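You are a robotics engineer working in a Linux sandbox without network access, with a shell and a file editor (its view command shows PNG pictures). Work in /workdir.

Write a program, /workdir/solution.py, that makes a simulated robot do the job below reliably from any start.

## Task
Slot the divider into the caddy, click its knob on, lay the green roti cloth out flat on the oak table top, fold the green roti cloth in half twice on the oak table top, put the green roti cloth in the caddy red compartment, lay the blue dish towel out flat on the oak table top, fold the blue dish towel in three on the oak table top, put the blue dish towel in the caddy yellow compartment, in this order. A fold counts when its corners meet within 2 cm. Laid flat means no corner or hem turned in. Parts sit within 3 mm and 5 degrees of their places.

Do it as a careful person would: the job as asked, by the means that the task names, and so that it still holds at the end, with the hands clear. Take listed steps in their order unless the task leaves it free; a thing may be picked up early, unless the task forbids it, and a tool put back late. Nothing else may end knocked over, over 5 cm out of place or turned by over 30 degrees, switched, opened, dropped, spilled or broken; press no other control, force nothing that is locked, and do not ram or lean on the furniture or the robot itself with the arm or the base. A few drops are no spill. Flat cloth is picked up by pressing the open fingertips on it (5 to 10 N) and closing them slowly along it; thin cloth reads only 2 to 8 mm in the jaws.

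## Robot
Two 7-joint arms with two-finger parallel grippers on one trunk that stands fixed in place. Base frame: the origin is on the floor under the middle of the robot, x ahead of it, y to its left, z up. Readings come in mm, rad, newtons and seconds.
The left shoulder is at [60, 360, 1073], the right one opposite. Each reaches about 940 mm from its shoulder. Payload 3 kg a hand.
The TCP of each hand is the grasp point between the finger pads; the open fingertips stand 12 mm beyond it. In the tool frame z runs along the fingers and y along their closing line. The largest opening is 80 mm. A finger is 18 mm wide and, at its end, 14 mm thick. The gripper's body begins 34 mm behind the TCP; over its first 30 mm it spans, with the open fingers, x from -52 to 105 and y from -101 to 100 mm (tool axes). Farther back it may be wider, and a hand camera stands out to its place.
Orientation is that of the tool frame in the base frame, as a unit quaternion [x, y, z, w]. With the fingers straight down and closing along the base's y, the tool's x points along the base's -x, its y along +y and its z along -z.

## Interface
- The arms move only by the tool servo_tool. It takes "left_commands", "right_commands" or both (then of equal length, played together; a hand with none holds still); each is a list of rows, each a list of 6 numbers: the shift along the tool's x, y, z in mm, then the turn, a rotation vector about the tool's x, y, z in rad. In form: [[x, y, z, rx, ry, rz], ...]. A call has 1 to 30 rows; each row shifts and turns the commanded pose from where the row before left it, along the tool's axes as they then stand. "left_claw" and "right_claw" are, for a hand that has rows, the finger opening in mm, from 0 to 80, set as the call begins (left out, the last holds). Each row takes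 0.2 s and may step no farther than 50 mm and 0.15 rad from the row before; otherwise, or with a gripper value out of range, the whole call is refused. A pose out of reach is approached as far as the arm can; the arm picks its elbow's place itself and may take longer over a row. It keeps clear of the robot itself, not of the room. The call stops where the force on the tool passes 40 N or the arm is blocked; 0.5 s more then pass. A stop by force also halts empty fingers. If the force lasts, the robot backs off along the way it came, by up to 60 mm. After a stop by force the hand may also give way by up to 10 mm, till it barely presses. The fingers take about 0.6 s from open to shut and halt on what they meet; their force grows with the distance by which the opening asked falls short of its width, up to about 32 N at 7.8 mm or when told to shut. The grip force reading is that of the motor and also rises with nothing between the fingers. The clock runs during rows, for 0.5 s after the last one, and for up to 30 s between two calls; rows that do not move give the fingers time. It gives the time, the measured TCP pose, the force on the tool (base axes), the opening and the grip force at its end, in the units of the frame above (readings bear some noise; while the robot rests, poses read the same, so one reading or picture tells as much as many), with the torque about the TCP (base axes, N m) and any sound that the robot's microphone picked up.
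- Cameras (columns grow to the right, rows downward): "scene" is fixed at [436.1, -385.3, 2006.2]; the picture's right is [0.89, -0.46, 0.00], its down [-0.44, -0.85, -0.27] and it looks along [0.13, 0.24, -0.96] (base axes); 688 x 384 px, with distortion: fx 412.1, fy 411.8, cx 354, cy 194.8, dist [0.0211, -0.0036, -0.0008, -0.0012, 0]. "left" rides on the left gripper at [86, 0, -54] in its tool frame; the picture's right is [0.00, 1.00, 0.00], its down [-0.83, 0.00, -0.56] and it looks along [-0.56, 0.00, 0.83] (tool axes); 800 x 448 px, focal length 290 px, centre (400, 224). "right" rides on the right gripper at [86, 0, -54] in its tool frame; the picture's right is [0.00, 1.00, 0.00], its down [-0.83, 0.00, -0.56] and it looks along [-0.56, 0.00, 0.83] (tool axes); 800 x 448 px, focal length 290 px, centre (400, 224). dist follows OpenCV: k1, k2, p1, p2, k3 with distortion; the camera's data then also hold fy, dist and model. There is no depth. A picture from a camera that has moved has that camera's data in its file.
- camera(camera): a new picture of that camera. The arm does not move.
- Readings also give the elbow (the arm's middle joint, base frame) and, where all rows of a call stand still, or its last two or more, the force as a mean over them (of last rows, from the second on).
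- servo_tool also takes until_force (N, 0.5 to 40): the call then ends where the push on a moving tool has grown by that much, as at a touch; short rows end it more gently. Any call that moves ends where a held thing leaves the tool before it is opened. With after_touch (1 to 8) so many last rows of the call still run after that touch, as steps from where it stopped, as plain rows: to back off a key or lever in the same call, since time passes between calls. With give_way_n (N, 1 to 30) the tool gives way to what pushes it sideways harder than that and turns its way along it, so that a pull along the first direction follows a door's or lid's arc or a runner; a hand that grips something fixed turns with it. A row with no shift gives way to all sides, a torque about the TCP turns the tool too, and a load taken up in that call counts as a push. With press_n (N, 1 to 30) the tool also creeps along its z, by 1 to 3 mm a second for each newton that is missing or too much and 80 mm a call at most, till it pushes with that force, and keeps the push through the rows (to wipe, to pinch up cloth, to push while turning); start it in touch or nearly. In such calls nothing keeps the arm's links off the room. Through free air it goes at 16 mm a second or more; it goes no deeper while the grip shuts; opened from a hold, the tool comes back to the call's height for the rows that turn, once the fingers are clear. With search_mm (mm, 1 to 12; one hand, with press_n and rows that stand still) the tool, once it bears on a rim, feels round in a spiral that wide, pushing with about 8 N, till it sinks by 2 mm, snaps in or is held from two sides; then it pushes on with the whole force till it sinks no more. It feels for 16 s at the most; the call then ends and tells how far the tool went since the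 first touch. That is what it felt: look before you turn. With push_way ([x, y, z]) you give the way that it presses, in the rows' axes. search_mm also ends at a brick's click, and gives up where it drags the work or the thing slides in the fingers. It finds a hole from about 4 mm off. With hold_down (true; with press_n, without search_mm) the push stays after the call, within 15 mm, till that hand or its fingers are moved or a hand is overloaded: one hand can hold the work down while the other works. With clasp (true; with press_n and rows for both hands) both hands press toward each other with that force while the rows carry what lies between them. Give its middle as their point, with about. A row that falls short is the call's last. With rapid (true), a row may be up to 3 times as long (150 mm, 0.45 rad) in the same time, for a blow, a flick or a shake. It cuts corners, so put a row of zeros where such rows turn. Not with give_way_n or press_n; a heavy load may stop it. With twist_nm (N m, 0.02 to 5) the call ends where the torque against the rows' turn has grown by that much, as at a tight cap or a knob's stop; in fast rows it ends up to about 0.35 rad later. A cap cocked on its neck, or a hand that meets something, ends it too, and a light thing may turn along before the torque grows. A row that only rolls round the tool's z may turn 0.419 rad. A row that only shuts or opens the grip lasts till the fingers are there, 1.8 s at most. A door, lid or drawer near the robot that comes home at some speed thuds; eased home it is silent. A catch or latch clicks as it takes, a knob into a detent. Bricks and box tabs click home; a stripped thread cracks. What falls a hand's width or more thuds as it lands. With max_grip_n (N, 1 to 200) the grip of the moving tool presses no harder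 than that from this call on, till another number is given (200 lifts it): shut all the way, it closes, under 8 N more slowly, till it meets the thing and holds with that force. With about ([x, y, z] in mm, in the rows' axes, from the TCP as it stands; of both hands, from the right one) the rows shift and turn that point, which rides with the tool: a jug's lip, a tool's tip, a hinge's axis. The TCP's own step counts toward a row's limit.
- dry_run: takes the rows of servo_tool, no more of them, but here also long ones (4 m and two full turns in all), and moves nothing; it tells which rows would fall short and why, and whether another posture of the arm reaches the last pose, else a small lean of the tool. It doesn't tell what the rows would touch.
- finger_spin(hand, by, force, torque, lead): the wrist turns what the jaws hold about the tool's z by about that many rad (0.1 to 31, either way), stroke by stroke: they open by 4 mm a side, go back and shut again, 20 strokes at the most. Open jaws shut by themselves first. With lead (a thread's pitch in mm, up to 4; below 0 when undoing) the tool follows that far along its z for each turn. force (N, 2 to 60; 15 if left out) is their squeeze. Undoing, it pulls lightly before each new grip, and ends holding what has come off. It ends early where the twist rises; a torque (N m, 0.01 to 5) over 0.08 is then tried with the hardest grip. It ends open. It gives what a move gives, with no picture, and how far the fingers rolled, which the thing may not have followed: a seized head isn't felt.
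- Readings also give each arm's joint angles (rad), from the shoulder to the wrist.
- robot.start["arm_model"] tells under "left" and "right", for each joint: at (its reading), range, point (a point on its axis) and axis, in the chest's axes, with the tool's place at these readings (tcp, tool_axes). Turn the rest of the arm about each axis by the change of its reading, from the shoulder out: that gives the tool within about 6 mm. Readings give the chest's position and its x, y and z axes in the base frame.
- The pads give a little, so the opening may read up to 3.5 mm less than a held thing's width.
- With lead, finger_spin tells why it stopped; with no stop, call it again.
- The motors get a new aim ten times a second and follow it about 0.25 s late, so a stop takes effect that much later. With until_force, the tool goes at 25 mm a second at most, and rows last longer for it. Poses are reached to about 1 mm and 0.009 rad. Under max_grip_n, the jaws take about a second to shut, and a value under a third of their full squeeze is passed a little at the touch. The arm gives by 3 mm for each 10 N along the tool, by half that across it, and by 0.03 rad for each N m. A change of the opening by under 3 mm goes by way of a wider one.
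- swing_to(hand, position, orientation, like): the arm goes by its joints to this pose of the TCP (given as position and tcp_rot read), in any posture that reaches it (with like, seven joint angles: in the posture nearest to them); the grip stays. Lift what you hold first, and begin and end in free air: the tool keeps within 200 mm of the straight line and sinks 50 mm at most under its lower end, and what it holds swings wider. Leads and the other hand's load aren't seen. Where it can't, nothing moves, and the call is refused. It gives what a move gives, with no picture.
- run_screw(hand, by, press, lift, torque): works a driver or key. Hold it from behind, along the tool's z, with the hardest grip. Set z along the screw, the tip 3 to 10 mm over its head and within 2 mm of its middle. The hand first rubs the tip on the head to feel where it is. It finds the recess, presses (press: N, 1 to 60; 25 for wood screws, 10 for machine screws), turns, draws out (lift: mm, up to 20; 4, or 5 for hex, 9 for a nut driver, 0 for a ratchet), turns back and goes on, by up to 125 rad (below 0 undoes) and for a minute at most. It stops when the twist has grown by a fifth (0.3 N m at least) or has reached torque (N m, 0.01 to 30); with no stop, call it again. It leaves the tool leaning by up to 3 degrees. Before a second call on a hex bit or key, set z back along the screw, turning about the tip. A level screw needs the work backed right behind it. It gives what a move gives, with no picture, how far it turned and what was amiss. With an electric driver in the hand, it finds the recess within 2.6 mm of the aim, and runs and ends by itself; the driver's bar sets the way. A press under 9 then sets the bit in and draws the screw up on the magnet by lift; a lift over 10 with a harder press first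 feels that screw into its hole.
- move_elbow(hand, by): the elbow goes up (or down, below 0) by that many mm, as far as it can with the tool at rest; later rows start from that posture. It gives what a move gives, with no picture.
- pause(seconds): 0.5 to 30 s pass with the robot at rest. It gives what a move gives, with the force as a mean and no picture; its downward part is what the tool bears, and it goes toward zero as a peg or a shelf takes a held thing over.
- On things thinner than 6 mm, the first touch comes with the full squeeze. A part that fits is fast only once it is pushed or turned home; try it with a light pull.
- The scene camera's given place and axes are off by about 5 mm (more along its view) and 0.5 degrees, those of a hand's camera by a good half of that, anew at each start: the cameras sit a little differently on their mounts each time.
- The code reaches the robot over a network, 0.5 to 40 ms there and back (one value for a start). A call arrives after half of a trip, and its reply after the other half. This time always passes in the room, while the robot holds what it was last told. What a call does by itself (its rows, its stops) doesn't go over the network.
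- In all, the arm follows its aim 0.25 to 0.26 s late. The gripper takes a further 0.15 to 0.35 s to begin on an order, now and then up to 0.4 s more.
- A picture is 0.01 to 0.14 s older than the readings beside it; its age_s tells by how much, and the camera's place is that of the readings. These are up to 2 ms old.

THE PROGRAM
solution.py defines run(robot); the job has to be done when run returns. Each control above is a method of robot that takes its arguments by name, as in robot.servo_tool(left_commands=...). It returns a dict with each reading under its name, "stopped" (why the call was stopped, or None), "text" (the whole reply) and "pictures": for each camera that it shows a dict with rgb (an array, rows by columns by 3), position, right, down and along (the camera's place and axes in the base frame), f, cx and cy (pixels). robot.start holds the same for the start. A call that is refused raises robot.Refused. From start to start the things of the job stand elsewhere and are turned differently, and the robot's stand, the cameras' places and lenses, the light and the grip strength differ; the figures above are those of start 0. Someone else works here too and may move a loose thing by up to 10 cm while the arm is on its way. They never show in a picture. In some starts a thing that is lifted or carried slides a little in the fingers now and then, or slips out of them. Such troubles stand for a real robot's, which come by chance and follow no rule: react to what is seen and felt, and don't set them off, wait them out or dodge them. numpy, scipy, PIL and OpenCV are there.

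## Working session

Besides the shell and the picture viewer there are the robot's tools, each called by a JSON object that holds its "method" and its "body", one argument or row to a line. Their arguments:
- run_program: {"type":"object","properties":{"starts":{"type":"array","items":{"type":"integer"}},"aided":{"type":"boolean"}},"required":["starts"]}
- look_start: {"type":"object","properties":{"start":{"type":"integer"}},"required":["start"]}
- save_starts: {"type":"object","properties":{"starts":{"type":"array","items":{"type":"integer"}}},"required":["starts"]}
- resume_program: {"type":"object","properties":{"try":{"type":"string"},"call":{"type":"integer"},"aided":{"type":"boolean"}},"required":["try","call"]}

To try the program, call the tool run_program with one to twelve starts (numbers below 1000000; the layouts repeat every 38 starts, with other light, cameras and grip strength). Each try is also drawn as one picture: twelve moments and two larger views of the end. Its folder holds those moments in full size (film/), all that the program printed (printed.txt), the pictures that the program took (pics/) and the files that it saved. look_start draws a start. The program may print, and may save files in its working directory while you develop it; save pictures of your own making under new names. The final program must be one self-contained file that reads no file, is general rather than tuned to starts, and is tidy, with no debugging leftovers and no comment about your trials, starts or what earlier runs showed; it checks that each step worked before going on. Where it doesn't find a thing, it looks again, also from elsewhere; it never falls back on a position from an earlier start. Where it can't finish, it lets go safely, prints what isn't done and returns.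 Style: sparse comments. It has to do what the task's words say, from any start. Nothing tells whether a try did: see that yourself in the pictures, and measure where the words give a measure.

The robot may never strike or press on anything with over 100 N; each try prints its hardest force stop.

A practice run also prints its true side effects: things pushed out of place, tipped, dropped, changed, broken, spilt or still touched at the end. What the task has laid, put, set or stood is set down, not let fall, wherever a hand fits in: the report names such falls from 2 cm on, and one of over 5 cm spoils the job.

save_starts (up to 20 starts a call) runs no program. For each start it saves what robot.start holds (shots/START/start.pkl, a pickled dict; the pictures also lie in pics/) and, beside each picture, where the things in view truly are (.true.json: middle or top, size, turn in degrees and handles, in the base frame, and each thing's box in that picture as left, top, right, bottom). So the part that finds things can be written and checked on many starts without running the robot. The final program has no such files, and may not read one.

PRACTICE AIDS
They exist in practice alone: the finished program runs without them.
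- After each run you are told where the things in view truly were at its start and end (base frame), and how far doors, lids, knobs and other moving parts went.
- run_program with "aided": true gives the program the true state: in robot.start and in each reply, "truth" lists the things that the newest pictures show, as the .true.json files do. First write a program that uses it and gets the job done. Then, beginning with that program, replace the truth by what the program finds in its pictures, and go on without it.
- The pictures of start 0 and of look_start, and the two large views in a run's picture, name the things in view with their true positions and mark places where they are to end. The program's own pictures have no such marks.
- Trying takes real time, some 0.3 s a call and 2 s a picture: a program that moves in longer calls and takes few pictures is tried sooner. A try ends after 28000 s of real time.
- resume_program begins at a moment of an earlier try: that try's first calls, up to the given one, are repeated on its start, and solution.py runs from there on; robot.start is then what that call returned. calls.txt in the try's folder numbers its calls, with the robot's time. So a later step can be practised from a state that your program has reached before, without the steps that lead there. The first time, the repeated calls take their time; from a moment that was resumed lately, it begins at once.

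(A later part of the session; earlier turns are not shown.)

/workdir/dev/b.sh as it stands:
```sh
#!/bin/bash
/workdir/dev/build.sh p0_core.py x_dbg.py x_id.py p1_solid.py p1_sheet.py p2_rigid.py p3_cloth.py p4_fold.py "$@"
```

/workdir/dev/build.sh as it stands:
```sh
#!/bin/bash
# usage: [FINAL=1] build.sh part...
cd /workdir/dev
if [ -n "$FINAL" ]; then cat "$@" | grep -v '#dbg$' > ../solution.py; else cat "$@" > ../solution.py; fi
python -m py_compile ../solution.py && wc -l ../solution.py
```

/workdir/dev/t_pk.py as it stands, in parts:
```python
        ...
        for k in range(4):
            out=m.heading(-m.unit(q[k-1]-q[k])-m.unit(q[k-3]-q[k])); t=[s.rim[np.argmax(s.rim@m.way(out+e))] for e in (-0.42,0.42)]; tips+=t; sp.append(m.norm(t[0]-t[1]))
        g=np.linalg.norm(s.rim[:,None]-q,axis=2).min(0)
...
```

```bash
cd /workdir; cat dev/p2_rigid.py
```

```text
PARK = {'left': (vec(500, 440, 980), tool(-0.9)), 'right': (vec(480, -420, 960), tool(0.9))}
HAND = np.array([[x, y, z] for x in np.linspace(-52, 105, 13) for y in np.linspace(-100, 100, 15) for z in (-34, -64)
                 if abs(x) < 30 or abs(y) < 55])


def hand_shape(opening):
    """Points on the hand's body and on its fingers, in the tool frame."""
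    fingers = [(x, side * (opening / 2 + y), z) for x in (-9, 9) for side in (-1, 1) for y, z in ((0, TIP), (14, TIP), (22, -12), (28, -30))]
    return np.vstack([HAND, fingers])


def eye(place, R):
    """The pose that brings the hand's camera to this place."""
    return place - R @ CAMERA_AT, R


def lengthways(pose):
    return pose[1][:, 0] * np.sign(pose[1][1, 0])


class Bench:
    """The table and the caddy on it, and the fitting of the caddy's parts by the right hand."""

    def __init__(self, arms):
        self.arms = arms
        self.holder = self.knob = None
        self.views = []

    def inside(self, x, y, z):
        return self.caddy[0] + self.caddy[1] @ vec(x, y, z)

    def watch(self):
        """Where the left hand sees the slot from the side."""
        return eye(self.inside(0, 440, 185), tool(-math.pi / 2, 0.62))

    def find_caddy(self):
        a, above = self.arms, vec(440, -330)
        for elsewhere in (vec(600, -250), vec(400, -450), vec(450, -150), vec(600, -450)):
            a.move(a.rise(200), {'right': eye(at(above, TOP + 450), tool(0, -0.3)), 'left': eye(vec(480, 330, TOP + 470), tool(0, -0.35))}, claw=80)
            view = a.look('right')
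            rough = spot_caddy(view, TOP)
            pose, share = align([view], CADDY, lambda x: nudged(rough, x[:3], UP * x[3]), vec(20, 20, 8, 0.1)) if rough else (None, 0)
            log('find caddy', share * 100, pose and pose[0])  #dbg
            if share > 0.7:
                self.caddy = at(pose[0], TOP), pose[1]
                return view
            centred = rough and rough[0][:2] - vec(90, 0)
            above = centred if rough and norm(centred - above) > 30 else elsewhere
        raise Trouble('the caddy is not in sight')

    def survey(self):
        """Find the table and the caddy, and learn from the caddy how the hand cameras sit."""
        a = self.arms
        views = {'right': [self.find_caddy()], 'left': [a.look('left')]}
        for stop in ({'right': (self.inside(30, -110, 230), tool(1.57)), 'left': a.stretched('left', self.inside(0, 230, 250), tool(-1.57))},
                     {'right': (self.inside(60, 0, 240), tool(3.0, -0.15)), 'left': self.watch()}):
            a.move(stop)
            for h in HANDS:
                views[h].append(a.look(h))
        rough = self.caddy

        def place(x):
            for h, mount in zip(HANDS, (x[4:10], x[10:])):
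                a.mount[h] = mount
                for view in views[h]:
                    view.remount(mount)
            return nudged(rough, x[:3], UP * x[3])
        spread = np.r_[10, 10, 0.1, 0.01, np.tile(np.repeat([0.6, 0.001], 3), 2)]
        self.caddy, share = align(views['left'][1:] + views['right'], CADDY, place, spread, (16, 10, 6, 4, 2.5))
        log('caddy', self.caddy[0], yaw_of(self.caddy[1] @ DOWN) * 573, share * 100, *[m * np.repeat([1, 57.3], 3) for m in a.mount.values()])  #dbg
        if share < 0.7:
            raise Trouble('the views of the caddy do not agree')
        self.table = spot_table([views[h][0] for h in HANDS], self.caddy)
        self.views = views['right'] + views['left']
        self.knob = self.sighted(KNOB, self.views)

    def refit(self, view):
        """Follow the caddy, which slides easily; False if it is not where it was."""
        for reaches, needed in (((5, 3, 2.5), 0.45), ((20, 12, 7, 4, 2.5), 0.55)):
            pose, share = standing([view], CADDY, self.caddy, reaches=reaches)
            log('refit', pose[0] * 10, yaw_of(pose[1] @ DOWN) * 573, share * 100)  #dbg
            if share > needed:
                if norm(pose[0] - self.caddy[0]) > 1.2 or abs(yaw_of(pose[1] @ self.caddy[1].T @ DOWN)) > 0.008:
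                    self.caddy = pose
                return True
        return False

    def side_view(self):
        """The left camera's view of the slot, with the caddy found anew if it has been moved."""
        a = self.arms
        view = a.look('left')
        if not self.refit(view):
            a.move({'left': eye(vec(480, self.caddy[0][1] + 400, TOP + 430), tool(-math.pi / 2, 0))})
            above = a.look('left')
            rough = spot_caddy(above, self.caddy[0][2])
            self.caddy = standing([above], CADDY, rough)[0] if rough else self.caddy
            a.move({'left': self.watch()})
            view = a.look('left')
            if not self.refit(view):
                raise Trouble('the caddy is lost from sight')
        return view

    def sighted(self, shape, views):
        spot, reaches = (spot_knob, (6, 4, 2.5)) if shape is KNOB else (spot_divider, (40, 20, 10, 6, 4, 2.5))
        for view in views:
            fits = [standing([view], shape, pose, reaches=reaches) for pose in spot(view, self.caddy)]
            fits = [(pose, share) for pose, share in fits if share > 0.8 and (abs(pose[0][:2] - self.table) < TABLE).all()]
            log('sighted', *[(int(100 * s), p[0].round(1).tolist()) for p, s in fits])  #dbg
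            if fits:
                return max(fits, key=lambda fit: fit[1])[0]

    def search(self, shape):
        """Look for a thing that stands on the table, from one place after another."""
        a = self.arms
        for place in ((-20, -130, 340), (0, -300, 330), (0, 30, 300), (-200, -50, 400), (-200, -350, 400)):
            a.move(a.rise(), {'right': a.nearer('right', *eye(at(self.table, TOP) + place, tool(0, -0.2))), 'left': PARK['left']}, claw=80)
            pose = self.sighted(shape, [a.look('right')])
            if pose:
                return pose
        raise Trouble('it is not standing anywhere in sight')

    def room(self, P, hollow=False):
        """How far these points stay from the table, the wall behind it and the things on it."""
        boxes = [(self.holder, vec(110, 30, -9)), (self.knob, vec(25, 25, 13))]
        parts = [((0, 0), at(HALF, RIM + 1))]
        if hollow:
            parts = [((side * (HALF[0] - 4), 0), (8, HALF[1], RIM)) for side in (-1, 1)] + [((0, side * (HALF[1] - 4)), (HALF[0], 8, RIM)) for side in (-1, 1)]
            parts += [((0, SLOT), (HALF[0], 8, FLOOR + 2 * BOARD[2])), ((0, SLOT), (18, 18, ON_PEG + 13))]
        boxes += [((self.inside(*xy, 0), self.caddy[1]), np.array(half)) for xy, half in parts]
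        gaps = [P[:, 2] - TOP + 10 * hollow, self.table[0] + TABLE[0] - 5 - P[:, 0]]
        for thing, half in boxes:
            if thing:
                gaps.append((abs((P - thing[0]) @ thing[1]) * vec(1, 1, 0) + (P[:, 2:] - thing[0][2]) * UP - half).max(1))
        return np.min(gaps)

    def easiest(self, h, ways, opening):
        """Of grips with their costs, the cheapest that is in reach and has room on its way in."""
        best = math.inf, None
        for cost, p, R in sorted(ways, key=lambda w: w[0]):
            cost += max(0, 4 - self.arms.spare(h, p, R))
            if cost < best[0]:
                cost += max(0, 6 - min(self.room(p + (hand_shape(opening) - back * UP) @ R.T) for back in (0, 20, 40))) / 3
                best = min(best, (cost, (p, R)), key=lambda b: b[0])
        return best[1]

    def divider_grip(self, h, pose):
        along, ways = lengthways(pose), []
        for roll in np.arange(0, 0.7, 0.025):
            for pitch in (0, -0.1, 0.1, -0.2, 0.2):
                R = turn(along, -roll) @ turn(np.cross(UP, along), pitch) @ tool(heading(along))
                ways += [(5 * roll + abs(pitch) + abs(shift) / 90, pose[0] + shift * along + UP * (BOARD[2] - 10 + 6 * roll), R) for shift in range(-75, 76, 15)]
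        return self.easiest(h, ways, 36)

    def knob_grip(self, h, pose):
        p = pose[0] + UP * 9.5
        out = heading(p - self.arms.shoulder[h])
        return self.easiest(h, [(lean + abs(yaw) / 30, p, tool(out - SIDE[h] * yaw, lean, out)) for yaw in (0, -0.8, 0.8, 1.57, 2.35, math.pi)
                                for lean in (np.arange(0, 0.95, 0.05) if yaw in (0, math.pi) else [0])], 48)

    def take(self, h, shape, pose):
        """Close in on a thing, look again, grip it and ease it up; gives its pose and the hand's, or None."""
        a = self.arms
        grip, opening, width = (self.knob_grip, 48, 24.5) if shape is KNOB else (self.divider_grip, 36, 8)
        for height in (110, 60):
            p, R = grip(h, pose)
            a.move(a.rise() if height > 100 else {}, {h: (p - height * R[:, 2], R), OTHER[h]: PARK[OTHER[h]]}, claw=80)
            pose, share = standing([a.look(h)], shape, pose, reaches=(14, 8, 5, 3))
            log('close', pose[0] * 10, share * 100)  #dbg
            truth(a, 'near', pose)  #dbg
            if share < 0.5:
                return None
        p, R = grip(h, pose)
        a.move({h: (p - 55 * R[:, 2], R)}, claw=opening)
        a.move({h: (p - 36 * R[:, 2], R)})
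        if not a.feel({h: (p, R)}, 6):
            a.steer(h, (p, R), 6)
            a.hold([h], 1, claw=0)
            say(a, 'gripped')  #dbg
            hand, gripped = a.pose(h), a.width(h)
            if abs(gripped - width) < 0.2 * width:
                a.play(a.route([{h: (p - 28 * R[:, 2], R)}], 10))
                say(a, 'lifted')  #dbg
                if a.width(h) > 0.85 * gripped:
                    a.move({h: (at(p - 60 * R[:, 2], TOP + 135), R)}, step=30)
                    return pose, hand
                a.feel({h: (p, R)}, 4)
        a.hold([h], 1, claw=opening)
        a.play(a.route([{h: (p - 60 * R[:, 2], R)}]))

    def in_hand(self, shape, local, views, spread):
        """Where the held thing now sits in the right hand's frame."""
        hand = self.arms.pose('right')
        pose, share = edgewise(views, shape, carried(hand, local), hand[1][:, 1], spread, reaches=(16, 10, 6, 4, 2.5))
        found = carried(inverse(hand), pose)
        log('in hand', found[0] * 10, 'moved', (found[0] - local[0]) * 10, Rot.from_matrix(found[1] @ local[1].T).as_rotvec() * 573, share * 100)  #dbg
        truth(self.arms, 'held', pose)  #dbg
        return found if share > 0.25 else local

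    def bringing(self, local, x, y, z, slant=np.eye(3)):
        """The right hand's pose that brings the held thing to this place in the caddy."""
        return carried((self.inside(x, y, z), self.caddy[1] @ slant), inverse(local))

    def let_go(self, h, opening, lower):
        a = self.arms
        if lower and 4 < a.width(h) < 30:
            a.feel({h: (at(a.aim[h][0], TOP + 17), a.aim[h][1])}, 4)
        a.hold([h], 1, claw=opening)
        a.play(a.route([a.shifted([h], UP * 90)]))

    def sits(self, shape, height):
        """Whether the left camera sees this part level in the middle of the slot, at this height."""
        self.arms.move({'left': self.watch()})
        view = self.side_view()
        home = self.inside(0, SLOT, height), self.caddy[1]
        pose, share = align([view], shape, lambda x: nudged(home, UP * x[0], home[1][:, 1] * x[1]), vec(8, 0.1), (6, 4, 2.5))
        log('sits', (pose[0] - home[0]) * 10, pose[1][2, 0] * 573, share * 100)  #dbg
        truth(self.arms, 'seated', pose)  #dbg
        return share > 0.4 and -6 < pose[0][2] - home[0][2] < 3.5 and abs(pose[1][2, 0]) < (0.15 if shape is KNOB else 0.015)

    def insert(self, local):
        """Work the near end in between its ribs, draw it up to the wall, then work the far end in."""
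        a = self.arms
        sway = np.tile([0, 0.5, 1, 0.5, 0, -0.5, -1, -0.5], 2)

        def to(x, near, far, near_aside=0.0, far_aside=0.0):
            slant = turn(UP, (far_aside - near_aside) / (2 * BOARD[0])) @ turn(vec(0, 1, 0), (near - far) / (2 * BOARD[0]))
            return self.bringing(local, x, SLOT + (near_aside + far_aside) / 2, RIM + BOARD[2] + (near + far) / 2, slant)
        a.play(a.route([{'right': to(0, 55, 55), 'left': self.watch()}]))
        for attempt, bias in enumerate((0, 0, 4, -4, 7, -7)):
            a.play(a.route([{'right': to(0, 20, 20)}]))
            if a.width('right') < 4:
                return False
            local = self.in_hand(DIVIDER, local, [self.side_view()], vec(8, 8, 0.1))
            wide = 2.5 + 0.5 * attempt
            a.play(a.route([{'right': to(2.2, 6, 12)}, {'right': to(2.2, -2, 5)}], 6))
            a.play({'right': [to(2.2, z, 5, y, y) for z, y in zip(np.linspace(-3, -11, 16), wide * sway)]
                    + [to(x, -11, 5) for x in (2.2, 0.5, -1.2)] + [to(-1.2, -11, z) for z in (2, -1)]}, until_force=20)
            say(a, 'dipped')  #dbg
            a.play(a.route([{'right': to(-1, -12, z, 0, y)} for z, y in zip(np.linspace(-3, -12, 16), bias + (wide + 0.5) * sway)] + [{'right': to(0, -14, -14)}]), until_force=20)
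            say(a, 'level')  #dbg
            local = self.in_hand(DIVIDER, local, [self.side_view()], vec(8, 8, 0.1))
            p, R = carried(a.pose('right'), local)
            log('ends', p[2] + vec(-1, 1) * BOARD[0] * R[2, 0] - self.inside(0, 0, RIM + BOARD[2])[2])  #dbg
            if p[2] + BOARD[0] * abs(R[2, 0]) < self.inside(0, 0, RIM + BOARD[2] - 8)[2]:
                bottom = to(0, FLOOR - RIM, FLOOR - RIM)
                for newtons in (6, 10, 15):
                    a.feel({'right': (bottom[0] - 2 * UP, bottom[1])}, newtons, 5)
                    say(a, 'down')  #dbg
                    if a.pose('right')[0][2] < bottom[0][2] + 2.5:
                        return True
            print('RETRY', end=' ')  #dbg
        return False

    def slot_divider(self):
        pose = self.sighted(DIVIDER_ON_OAK, self.views)
        for _ in range(4):
            taken = self.take('right', DIVIDER_ON_OAK, pose or self.search(DIVIDER_ON_OAK))
            if taken:
                self.holder, (p, R) = taken
                along = lengthways(self.holder)
                upright = turn(along, -math.asin(R[2, 1] * np.sign(np.cross(UP, along) @ R[:, 1]))) @ R
                local = carried(inverse((p, upright)), (self.holder[0], turn(UP, heading(along))))
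                self.arms.play(self.arms.route([{'right': self.arms.nearer('right', at(self.arms.aim['right'][0], TOP + 150), upright)}]))
                self.insert((local[0] * vec(1, 0, 1), local[1]))
            self.let_go('right', 36, taken and self.arms.pose('right')[0][2] > TOP + 60)
            if taken and self.sits(DIVIDER, FLOOR + BOARD[2]):
                return
            print('AGAIN', end=' ')  #dbg
            pose = None
        raise Trouble('it would not go in')

    def push_on(self, local):
        """Bring the knob over the peg and push till it clicks."""
        a = self.arms
        for dx, dy in ((0, 0), (0, 0), (0, -2), (0, 2), (2, 0), (-2, 0), (0, -4), (0, 4), (4, 0), (-4, 0)):
            to = lambda z: self.bringing(local, dx, SLOT + dy, ON_PEG + z)
            a.play(a.route([{'right': to(30), 'left': self.watch()}]))
            if a.width('right') < 18:
                return False
            local = self.in_hand(KNOB, local, [self.side_view(), a.look('right')], vec(2, 2, 0.02))
            a.play(a.route([{'right': to(16)}], 6))
            for newtons in (6, 14):
                a.steer('right', to(-3), newtons)
                say(a, 'push')  #dbg
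                if 'snap' in a.read['text']:
                    return True
                if a.pose('right')[0][2] > to(6)[0][2]:
                    break
            print('RETRY', end=' ')  #dbg
        return False

    def fetch_knob(self, pose):
        """Set a knob that only the left hand reaches down nearer."""
        a = self.arms
        taken = self.take('left', KNOB, pose)
        if taken:
            p, R = taken[1]
            spots = [p + at(r * way(t), 0) for r in (100, 140, 180) for t in np.arange(2.6, 4.4, 0.2)]
            spot = min(spots, key=lambda q: max(a.radius('right', q), 740) + norm(q - p) / 9 - 30 * min(8, self.room(q + np.vstack([HAND @ R.T, cuboid(vec(60, 60, 5))]))))
            a.move({'left': (at(spot, TOP + 135), R)}, {'left': (spot + 20 * UP, R)}, step=30)
        self.let_go('left', 50, taken)

    def click_knob(self):
        a, pose, self.knob = self.arms, self.knob, None
        for _ in range(6):
            pose = pose or self.search(KNOB)
            if a.radius('right', pose[0]) > max(830, a.radius('left', pose[0])):
                self.fetch_knob(pose)
                pose = None
                continue
            taken = self.take('right', KNOB, pose)
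            clicked = False
            if taken:
                pose, hand = taken
                local = carried(inverse(hand), (pose[0], turn(UP, wrap(yaw_of(hand[1]), math.pi))))
                clicked = self.push_on((local[0] * vec(1, 0, 1), local[1]))
            self.let_go('right', 50, taken and not clicked)
            if taken and self.sits(KNOB, ON_PEG) or clicked:
                return
            print('AGAIN', end=' ')  #dbg
            pose = None
        raise Trouble('it would not click on')
```

```bash
cd /workdir; sed -i "s|sp.append(m.norm(t\[0\]-t\[1\]))|sp.append(s.stagger(q[k]))|" dev/t_pk.py; time python dev/t_pk.py green 044_
```

```text
real	0m21.148s
user	0m20.326s
sys	0m1.148s
```

View /workdir/view/a.png

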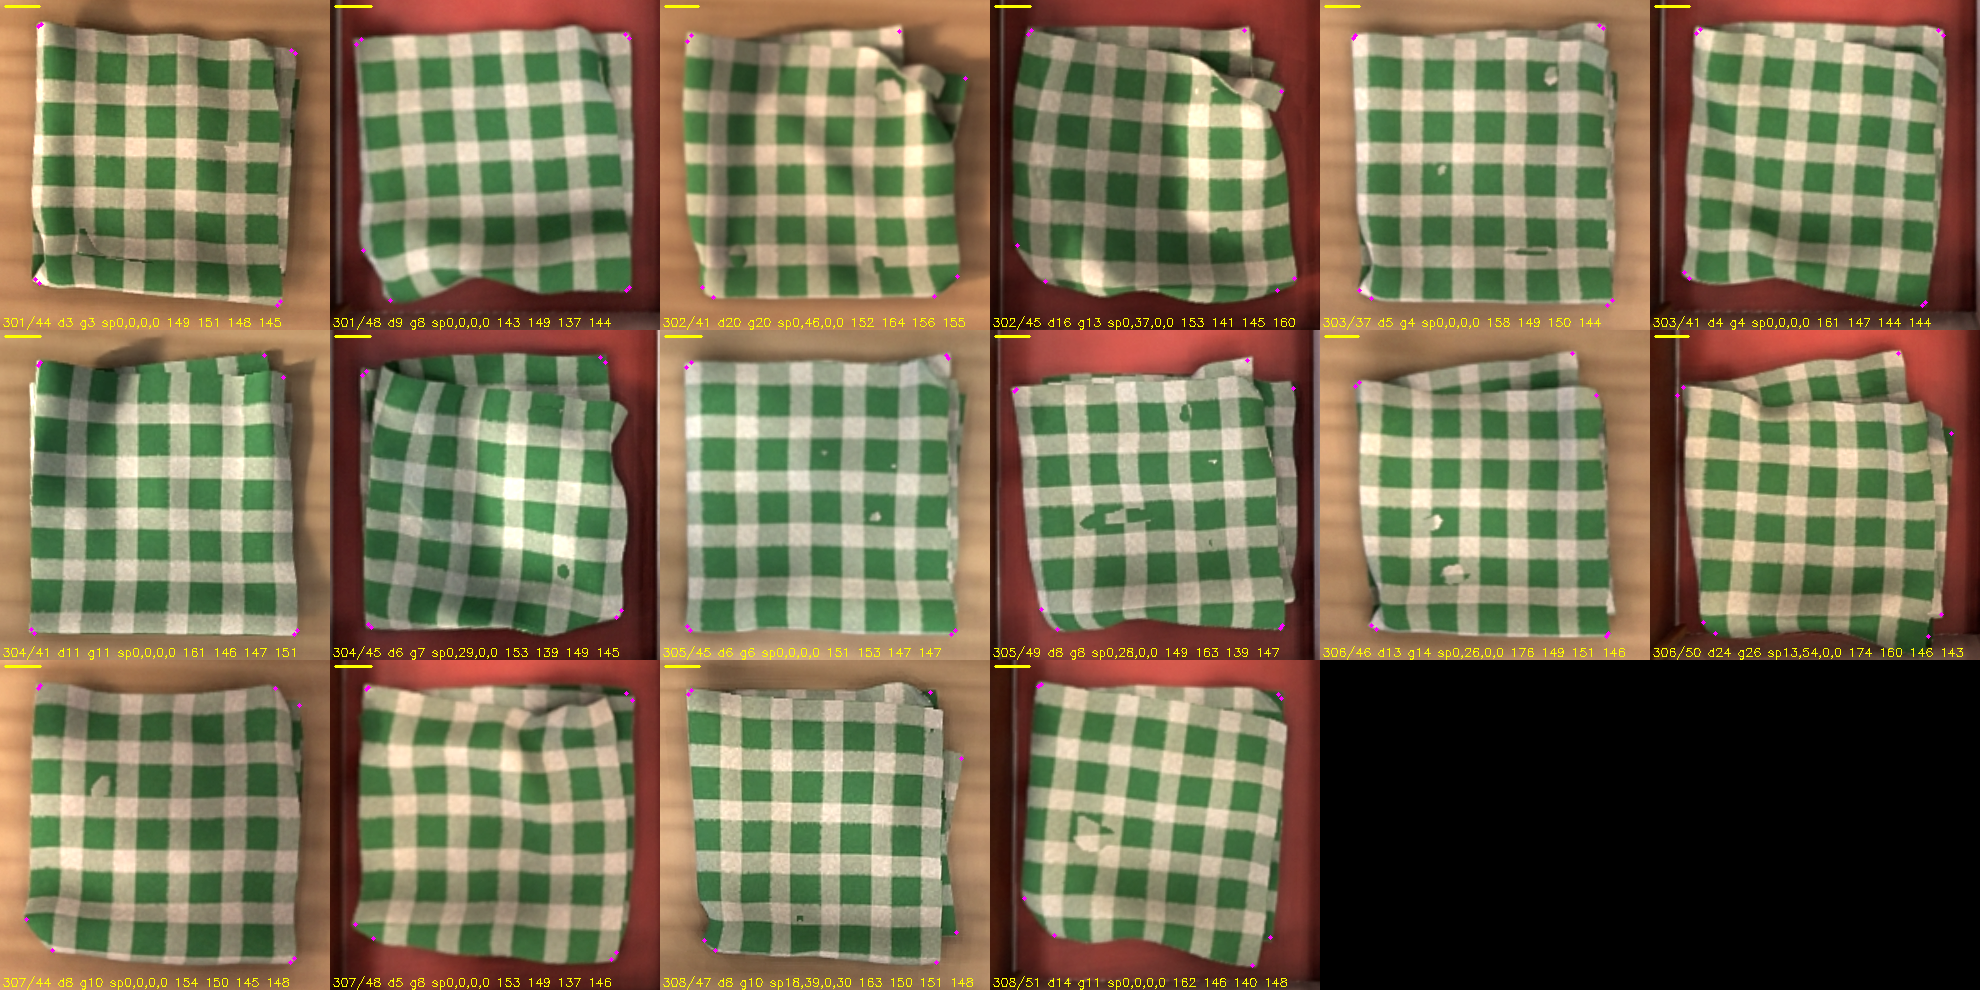

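```bash
cd /workdir; dev/b.sh p5_main.py
```

```text
1733 ../solution.py
```

{"method": "run_program", "body": {
  "starts": [311,312,313,314,315,316,317,318]
}}

```text
start 311: the program ran to its end; ended at 1061 s after 571 calls; force stops 0; side effects: none; picture: runs/045_start311/film.png
truly, at the start (base frame, mm): caddy divider middle [757.0, -153.0, 767.0], turned 15.0 degrees; divider knob middle [699.0, 40.0, 742.0], turned 87.0 degrees; green roti cloth middle [451.0, 451.0, 747.0]; oak table top top [630.0, 50.0, 730.0], turned -90.0 degrees; caddy red compartment top [480.0, -367.0, 736.0], turned -90.0 degrees; blue dish towel middle [750.0, 314.0, 747.0]; caddy yellow compartment top [480.0, -180.0, 736.0], turned -90.0 degrees; linen caddy middle [480.0, -278.0, 755.0], turned -90.0 degrees; divider holder middle [757.0, -153.0, 741.0], turned -75.0 degrees
truly, at the end (base frame, mm): caddy divider middle [480.0, -270.0, 767.0], turned -90.0 degrees; divider knob middle [480.0, -270.0, 799.0], turned 55.0 degrees; green roti cloth middle [440.0, -362.0, 744.0]; oak table top top [630.0, 50.0, 730.0], turned -90.0 degrees; caddy red compartment top [480.0, -367.0, 736.0], turned -90.0 degrees; blue dish towel middle [646.0, 210.0, 739.0]; caddy yellow compartment top [480.0, -180.0, 736.0], turned -90.0 degrees; divider holder middle [757.0, -153.0, 741.0], turned -75.0 degrees; linen caddy middle [480.0, -277.0, 755.0], turned -90.0 degrees
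rigid t67 onel onel | 37 next relax | 53 hem | 82 d22 g26 s10 hemX | 84 d15 g18 s4 BRUSH | 84 d3 g3 s3 w 1.7 1.7 (6 4 L288 o-30,-2 s-19) [ 293 140 294 146 d3 s0 ] w 2.6 5.4 w 4.9 [ 156 146 148 148 d3 s31 ] REDO its corners do not meet t364
| 23 onel TROUBLE stopped in row 4 (left hand): the held thing left the tool; the commanded pose is now the measured one | 22 onel | 29 next | 54 hem | 82 d4 g5 s6 w 1.8 2.1 (4 9 L293 o-10,-14 s11) [ 292 142 292 141 d7 s0 ] w 2.5 3.0 [ 155 149 147 149 d11 s26 ] BAD relax w 2.6 [ 148 151 145 135 d21 s0 ] BAD t653
| 37 onel | 41 skew | 63 hem | 84 d30 g31 s56 hem | 88 d12 g2 s50 next | 88 d12 g6 s55 next relax | 80 hem | 98 d4 g5 s1 w 2.3 2.3 [ 133 262 135 263 d5 s0 ] w 3.8 6.8 [ 256 131 261 142 d9 s30 ] REDO its corners do not meet t991
| 36 oner | 27 next CAP

start 312: the program ran to its end; ended at 801 s after 434 calls; force stops 2, the hardest at 40 N; side effects: none; picture: runs/045_start312/film.png
truly, at the start (base frame, mm): caddy divider middle [769.0, -218.0, 767.0], turned 3.0 degrees; divider knob middle [871.0, -135.0, 742.0], turned -139.0 degrees; green roti cloth middle [511.0, 290.0, 747.0]; oak table top top [680.0, -50.0, 730.0], turned -90.0 degrees; caddy red compartment top [530.0, -467.0, 736.0], turned -90.0 degrees; blue dish towel middle [784.0, 245.0, 745.0]; caddy yellow compartment top [530.0, -280.0, 736.0], turned -90.0 degrees; linen caddy middle [530.0, -378.0, 755.0], turned -90.0 degrees; divider holder middle [769.0, -218.0, 741.0], turned -87.0 degrees
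truly, at the end (base frame, mm): caddy divider middle [530.0, -370.0, 767.0], turned -90.0 degrees; divider knob middle [530.0, -370.0, 799.0], turned -155.0 degrees; green roti cloth middle [486.0, -472.0, 740.0]; oak table top top [680.0, -50.0, 730.0], turned -90.0 degrees; caddy red compartment top [530.0, -467.0, 736.0], turned -90.0 degrees; blue dish towel middle [527.0, -287.0, 740.0]; caddy yellow compartment top [530.0, -280.0, 736.0], turned -90.0 degrees; linen caddy middle [530.0, -378.0, 755.0], turned -90.0 degrees; chilli cup middle [540.0, 625.0, 753.0], turned -90.0 degrees; turmeric cup middle [625.0, 625.0, 753.0], turned -90.0 degrees; divider holder middle [770.0, -223.0, 741.0], turned -86.0 degrees; saffron cup middle [710.0, 625.0, 753.0], turned -90.0 degrees; sumac cup middle [625.0, 705.0, 753.0], turned -90.0 degrees; cumin cup middle [710.0, 705.0, 753.0], turned -90.0 degrees
RETRY RETRY rigid t79 onel onel | 40 next | 79 d14 g11 s34 hem | 84 d5 g7 s4 w 1.9 2.1 (4 5 L293 o-17,-9 s-5) [ 294 147 292 144 d11 s0 ] w 3.1 6.2 w 6.9 w 3.5 [ 158 148 146 149 d13 s19 ] w 7.9 [ 154 145 147 147 d9 s0 ] t384
| 30 onel relax | 41 TROUBLE stopped in row 3 (right hand): the held thing left the tool; the commanded pose is now the measured one | 39 next | 65 hem | 98 d7 g8 s-1 hem | 99 d7 g9 s2 hemX | 77 onel | 39 skew | 50 hem | 89 d14 g13 s43 hem | 99 d4 g6 s3 w 3.0 2.6 [ 133 265 133 258 d5 s0 ] w 12.7 10.8 [ 251 133 265 127 d14 s18 ] t799

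start 313: the program ran to its end; ended at 1002 s after 521 calls; force stops 1, the hardest at 40 N; side effects: none; picture: runs/045_start313/film.png
truly, at the start (base frame, mm): caddy divider middle [839.0, -167.0, 767.0], turned -11.0 degrees; divider knob middle [749.0, -45.0, 742.0], turned -82.0 degrees; green roti cloth middle [525.0, 403.0, 749.0]; oak table top top [730.0, 50.0, 730.0], turned -90.0 degrees; caddy red compartment top [580.0, -367.0, 736.0], turned -90.0 degrees; blue dish towel middle [785.0, 248.0, 749.0]; caddy yellow compartment top [580.0, -180.0, 736.0], turned -90.0 degrees; linen caddy middle [580.0, -278.0, 755.0], turned -90.0 degrees; divider holder middle [839.0, -167.0, 741.0], turned -101.0 degrees
truly, at the end (base frame, mm): caddy divider middle [581.0, -270.0, 767.0], turned -90.0 degrees; divider knob middle [581.0, -270.0, 799.0], turned -106.0 degrees; green roti cloth middle [540.0, -370.0, 744.0]; oak table top top [730.0, 50.0, 730.0], turned -90.0 degrees; caddy red compartment top [580.0, -367.0, 736.0], turned -90.0 degrees; blue dish towel middle [579.0, -189.0, 741.0]; caddy yellow compartment top [580.0, -180.0, 736.0], turned -90.0 degrees; linen caddy middle [580.0, -278.0, 755.0], turned -90.0 degrees; divider holder middle [840.0, -167.0, 741.0], turned -101.0 degrees; chilli cup middle [590.0, 725.0, 753.0], turned -90.0 degrees; turmeric cup middle [675.0, 725.0, 753.0], turned -90.0 degrees; nigella cup middle [590.0, 805.0, 753.0], turned -90.0 degrees; saffron cup middle [760.0, 725.0, 753.0], turned -90.0 degrees
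rigid t70 onel relax onel | 30 MISS next | 32 next | 21 hem | 18 onel | 20 next | 28 skew | 42 next | 62 hem | 82 d7 g7 s8 w 10.8 2.0 (7 12 L234 o-27,-9 s0) REDO its lower half would not lie straight t435
| 77 d19 g17 s37 hem | 82 d9 g11 s9 hemX | 82 d8 g9 s11 BRUSH | 82 d7 g6 s12 w 2.0 2.4 (8 4 L274 o-2,-8 s0) [ 295 143 293 144 d3 s46 ] BAD w 3.2 5.6 w 3.8 relax [ 156 150 138 142 d8 s0 ] w 3.2 [ 153 167 135 132 d20 s31 ] BAD t696
| 41 onel | 37 next | 59 hem | 97 d5 g6 s5 w 8.1 3.4 REDO stopped in row 4 (left hand): the held thing left the tool; the commanded pose is now the measured one t825
| 88 d11 g13 s51 hem | 95 d8 g10 s27 hemX | 100 d4 g6 s-3 w 2.3 2.9 [ 133 264 129 258 d4 s0 ] w 3.3 8.6 [ 251 131 262 145 d7 s47 ] BAD t1000

start 314: the program ran to its end; ended at 1053 s after 531 calls; force stops 2, the hardest at 40 N; side effects: none; picture: runs/045_start314/film.png
truly, at the start (base frame, mm): caddy divider middle [765.0, -244.0, 767.0], turned 21.0 degrees; divider knob middle [738.0, 24.0, 742.0], turned 7.0 degrees; green roti cloth middle [431.0, 416.0, 748.0]; oak table top top [630.0, 0.0, 730.0], turned -90.0 degrees; caddy red compartment top [480.0, -417.0, 736.0], turned -90.0 degrees; blue dish towel middle [728.0, 300.0, 748.0]; caddy yellow compartment top [480.0, -230.0, 736.0], turned -90.0 degrees; divider holder middle [765.0, -244.0, 741.0], turned -69.0 degrees; turmeric cup middle [575.0, 675.0, 753.0], turned -90.0 degrees; saffron cup middle [660.0, 675.0, 753.0], turned -90.0 degrees; linen caddy middle [480.0, -328.0, 755.0], turned -90.0 degrees; chilli cup middle [490.0, 675.0, 753.0], turned -90.0 degrees
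truly, at the end (base frame, mm): caddy divider middle [479.0, -320.0, 767.0], turned -90.0 degrees; divider knob middle [479.0, -320.0, 799.0], turned -23.0 degrees; green roti cloth middle [439.0, -418.0, 742.0]; oak table top top [630.0, 0.0, 730.0], turned -90.0 degrees; caddy red compartment top [480.0, -418.0, 736.0], turned -90.0 degrees; blue dish towel middle [588.0, 167.0, 732.0]; caddy yellow compartment top [480.0, -231.0, 736.0], turned -90.0 degrees; chilli cup middle [490.0, 675.0, 753.0], turned -90.0 degrees; turmeric cup middle [575.0, 675.0, 753.0], turned -90.0 degrees; saffron cup middle [660.0, 675.0, 753.0], turned -90.0 degrees; linen caddy middle [480.0, -328.0, 755.0], turned -90.0 degrees
RETRY rigid t75 onel onel | 25 TROUBLE stopped in row 3 (left hand): the held thing left the tool; the commanded pose is now the measured one | 26 MISS skew | 26 MISS skew | 26 skew | 32 next | 59 hem | 81 d11 g8 s16 hem | 81 d5 g4 s10 w 2.6 2.0 (4 6 L285 o-8,-31 s11) [ 293 143 294 143 d16 s49 ] REDO its corners do not meet t393
| 42 onel | 27 next | 44 hem | 69 hem | 82 d13 g13 s10 hemX | 82 d9 g11 s10 BRUSH | 83 d5 g5 s7 w 2.3 1.7 (10 6 L285 o-21,-25 s19) [ 291 145 294 146 d7 s0 ] w 2.8 3.3 [ 172 147 144 149 d8 s38 ] BAD relax w 3.1 [ 166 145 152 150 d9 s21 ] BAD t759
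| 36 onel | 37 next | 98 d4 g5 s5 hem | 95 d12 g6 s18 hem | 99 d5 g7 s1 w 7.9 2.6 [ 297 273 173 264 d56 s0 ] REDO its corners do not meet t931
| 54 hem | 60 next | 77 hem CAP

start 315: the program ran to its end; ended at 891 s after 467 calls; force stops 0; side effects: none; picture: runs/045_start315/film.png
truly, at the start (base frame, mm): caddy divider middle [796.0, -308.0, 767.0], turned -14.0 degrees; divider knob middle [683.0, -179.0, 742.0], turned -165.0 degrees; green roti cloth middle [513.0, 256.0, 743.0]; oak table top top [680.0, -100.0, 730.0], turned -90.0 degrees; caddy red compartment top [530.0, -517.0, 736.0], turned -90.0 degrees; blue dish towel middle [800.0, 188.0, 749.0]; caddy yellow compartment top [530.0, -330.0, 736.0], turned -90.0 degrees; linen caddy middle [530.0, -428.0, 755.0], turned -90.0 degrees; divider holder middle [796.0, -308.0, 741.0], turned -104.0 degrees; chilli cup middle [540.0, 575.0, 753.0], turned -90.0 degrees; turmeric cup middle [625.0, 575.0, 753.0], turned -90.0 degrees; saffron cup middle [710.0, 575.0, 753.0], turned -90.0 degrees
truly, at the end (base frame, mm): caddy divider middle [531.0, -419.0, 767.0], turned -90.0 degrees; divider knob middle [531.0, -419.0, 799.0], turned 172.0 degrees; green roti cloth middle [482.0, -513.0, 740.0]; oak table top top [680.0, -100.0, 730.0], turned -90.0 degrees; caddy red compartment top [530.0, -517.0, 736.0], turned -90.0 degrees; blue dish towel middle [527.0, -336.0, 740.0]; caddy yellow compartment top [530.0, -330.0, 736.0], turned -90.0 degrees; linen caddy middle [530.0, -428.0, 755.0], turned -90.0 degrees; divider holder middle [796.0, -308.0, 741.0], turned -104.0 degrees
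rigid t66 onel onel | 29 next | 53 hem | 83 d5 g5 s4 w 2.0 2.1 (5 3 L295 o-8,-13 s6) [ 295 145 290 144 d6 s0 ] w 5.9 3.1 w 6.3 w 7.4 [ 155 151 149 139 d3 s0 ] relax w 7.7 [ 156 144 141 143 d3 s0 ] t387
| 34 onel | 43 next | 46 next | 42 onel | 37 MISS next | 38 next | 44 next | 73 hem | 94 d8 g8 s16 hem | 98 d9 g12 s1 hemX | 100 d13 g14 s-2 BRUSH | 99 d12 g12 s-2 hemX | 99 d10 g11 s2 BRUSH | 99 d6 g6 s1 w 2.7 2.6 [ 133 264 131 261 d4 s0 ] w 3.7 6.1 [ 255 128 261 134 d8 s21 ] t890

start 316: the program ran to its end; ended at 1110 s after 594 calls; force stops 1, the hardest at 40 N; side effects: none; picture: runs/045_start316/film.png
truly, at the start (base frame, mm): caddy divider middle [787.0, -269.0, 767.0], turned -2.0 degrees; divider knob middle [693.0, 32.0, 742.0], turned 45.0 degrees; green roti cloth middle [464.0, 338.0, 747.0]; oak table top top [680.0, 0.0, 730.0], turned -90.0 degrees; caddy red compartment top [530.0, -417.0, 736.0], turned -90.0 degrees; blue dish towel middle [750.0, 289.0, 747.0]; caddy yellow compartment top [530.0, -230.0, 736.0], turned -90.0 degrees; linen caddy middle [530.0, -328.0, 755.0], turned -90.0 degrees
truly, at the end (base frame, mm): caddy divider middle [531.0, -320.0, 767.0], turned -90.0 degrees; divider knob middle [531.0, -320.0, 799.0], turned 14.0 degrees; green roti cloth middle [477.0, -414.0, 745.0]; oak table top top [680.0, 0.0, 730.0], turned -90.0 degrees; caddy red compartment top [530.0, -418.0, 736.0], turned -90.0 degrees; blue dish towel middle [523.0, -239.0, 740.0]; caddy yellow compartment top [530.0, -231.0, 736.0], turned -90.0 degrees; linen caddy middle [530.0, -328.0, 755.0], turned -90.0 degrees; saffron cup middle [710.0, 675.0, 753.0], turned -90.0 degrees; divider holder middle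 [786.0, -269.0, 741.0], turned -93.0 degrees; cumin cup middle [710.0, 755.0, 753.0], turned -90.0 degrees
rigid t69 onel onel | 32 next | 61 hem | 81 d15 g17 s14 hemX | 83 d5 g3 s6 w 2.1 1.7 (7 2 L286 o-7,-6 s-8) [ 288 143 296 143 d4 s0 ] w 3.3 10.2 w 9.6 w 10.1 [ 185 169 145 145 d34 s49 ] REDO its corners do not meet t356
| 23 onel | 31 onel relax | 29 hem | 55 hem | 83 d15 g17 s2 hemX | 82 d15 g16 s9 BRUSH | 82 d7 g4 s10 w 1.8 8.7 (4 2 L287 o-11,-4 s-10) [ 293 146 300 146 d4 s0 ] w 2.8 10.2 w 4.5 relax [ 148 150 149 149 d4 s44 ] BAD w 4.7 [ 143 141 151 159 d5 s0 ] t700
| 44 onel | 37 hem | 79 next | 82 d63 g36 s68 hem | 68 onel MISS | 66 hem | 98 d15 g17 s0 hemX | 87 d5 g6 s43 hem | 100 d10 g11 s-2 hemX | 99 d4 g5 s1 w 3.0 2.6 [ 131 265 133 258 d4 s0 ] w 5.6 11.8 [ 250 140 268 125 d12 s45 ] REDO its corners do not meet t1101
CAP

start 317: the program ran to its end; ended at 1082 s after 584 calls; force stops 2, the hardest at 40 N; side effects: none; picture: runs/045_start317/film.png
truly, at the start (base frame, mm): caddy divider middle [841.0, -260.0, 767.0], turned -4.0 degrees; divider knob middle [615.0, -59.0, 742.0], turned -120.0 degrees; green roti cloth middle [489.0, 334.0, 747.0]; oak table top top [680.0, -50.0, 730.0], turned -90.0 degrees; caddy red compartment top [530.0, -467.0, 736.0], turned -90.0 degrees; blue dish towel middle [811.0, 221.0, 747.0]; caddy yellow compartment top [530.0, -280.0, 736.0], turned -90.0 degrees; linen caddy middle [530.0, -378.0, 755.0], turned -90.0 degrees; divider holder middle [841.0, -260.0, 741.0], turned -94.0 degrees; turmeric cup middle [625.0, 625.0, 753.0], turned -90.0 degrees; saffron cup middle [710.0, 625.0, 753.0], turned -90.0 degrees; chilli cup middle [540.0, 625.0, 753.0], turned -90.0 degrees
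truly, at the end (base frame, mm): caddy divider middle [530.0, -369.0, 767.0], turned -90.0 degrees; divider knob middle [530.0, -369.0, 799.0], turned 178.0 degrees; green roti cloth middle [490.0, -473.0, 743.0]; oak table top top [680.0, -50.0, 730.0], turned -90.0 degrees; caddy red compartment top [530.0, -467.0, 736.0], turned -90.0 degrees; blue dish towel middle [626.0, 140.0, 732.0]; caddy yellow compartment top [530.0, -280.0, 736.0], turned -90.0 degrees; divider holder middle [839.0, -260.0, 741.0], turned -94.0 degrees
AGAIN rigid t82 onel onel | 35 skew | 50 hem | 80 d15 g19 s12 MISS hemX | 80 d29 g26 s10 BRUSH | 83 d8 g1 s9 w 1.8 2.3 (5 3 L288 o-4,10 s5) [ 292 145 292 129 d6 s20 ] REDO its corners do not meet t297
| 40 onel | 28 onel MISS | 27 onel | 30 skew | 61 hem | 82 d16 g19 s8 hemX | 86 d11 g15 s1 BRUSH | 86 d5 g3 s0 w 1.7 2.0 (11 11 L293 o-6,-19 s0) [ 294 147 296 141 d3 s0 ] w 2.3 3.0 relax [ 157 150 150 150 d8 s0 ] w 3.5 [ 163 146 141 157 d16 s0 ] BAD t646
| 39 onel | 41 next | 53 TROUBLE stopped in row 1 (left hand): the force on the tool passed its limit at 40 N (the readings are from after the stop); the commanded pose is now the measured one | 55 next | 58 onel | 39 next | 73 hem | 97 d7 g7 s8 next | 94 d19 g20 s19 hemX | 92 d10 g11 s23 BRUSH | 92 d5 g5 s24 hem | 97 d12 g11 s4 hemX | 87 d10 g13 s71 hem | 97 d11 g11 s1 hemX CAP

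start 318: the program ran to its end; ended at 986 s after 524 calls; force stops 1, the hardest at 40 N; side effects: none; picture: runs/045_start318/film.png
truly, at the start (base frame, mm): caddy divider middle [823.0, -182.0, 767.0], turned -15.0 degrees; divider knob middle [690.0, -72.0, 742.0], turned -84.0 degrees; green roti cloth middle [427.0, 409.0, 746.0]; oak table top top [630.0, 0.0, 730.0], turned -90.0 degrees; blue dish towel middle [725.0, 217.0, 748.0]; caddy yellow compartment top [480.0, -230.0, 736.0], turned -90.0 degrees; divider holder middle [823.0, -182.0, 741.0], turned -105.0 degrees; linen caddy middle [480.0, -328.0, 755.0], turned -90.0 degrees
truly, at the end (base frame, mm): caddy divider middle [480.0, -320.0, 767.0], turned -90.0 degrees; divider knob middle [480.0, -320.0, 799.0], turned -109.0 degrees; green roti cloth middle [437.0, -413.0, 744.0]; oak table top top [630.0, 0.0, 730.0], turned -90.0 degrees; caddy red compartment top [480.0, -418.0, 736.0], turned -90.0 degrees; blue dish towel middle [478.0, -239.0, 740.0]; caddy yellow compartment top [480.0, -231.0, 736.0], turned -90.0 degrees; linen caddy middle [480.0, -329.0, 755.0], turned -90.0 degrees; divider holder middle [822.0, -182.0, 741.0], turned -106.0 degrees
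rigid t69 onel onel | 31 skew | 42 next relax | 59 hem | 80 d26 g28 s8 hemX | 84 d4 g4 s2 w 1.8 1.8 (6 10 L288 o-30,-10 s-14) [ 289 142 298 146 d3 s0 ] w 3.3 8.8 w 3.8 [ 168 157 147 145 d11 s25 ] REDO its corners do not meet t384
| 23 onel MISS | 23 onel | 28 next | 31 next | 57 next | 66 hem relax | 81 d8 g7 s10 w 2.1 2.3 (5 3 L289 o-17,-12 s0) [ 289 144 290 144 d10 s0 ] w 10.9 7.4 w 6.2 6.2 w 3.2 6.9 [ 150 172 156 142 d25 s40 ] BAD relax w 8.6 [ 144 144 151 150 d11 s0 ] t764
| 33 onel | 42 hem | 68 hem | 97 d5 g5 s1 hem | 99 d5 g5 s-2 w 2.6 2.4 [ 132 262 130 261 d4 s0 ] w 8.5 7.6 [ 251 125 262 144 d9 s0 ] t984
```

```bash
cd /workdir; python dev/t_pk.py green 045_
```

```text
(no output)
```

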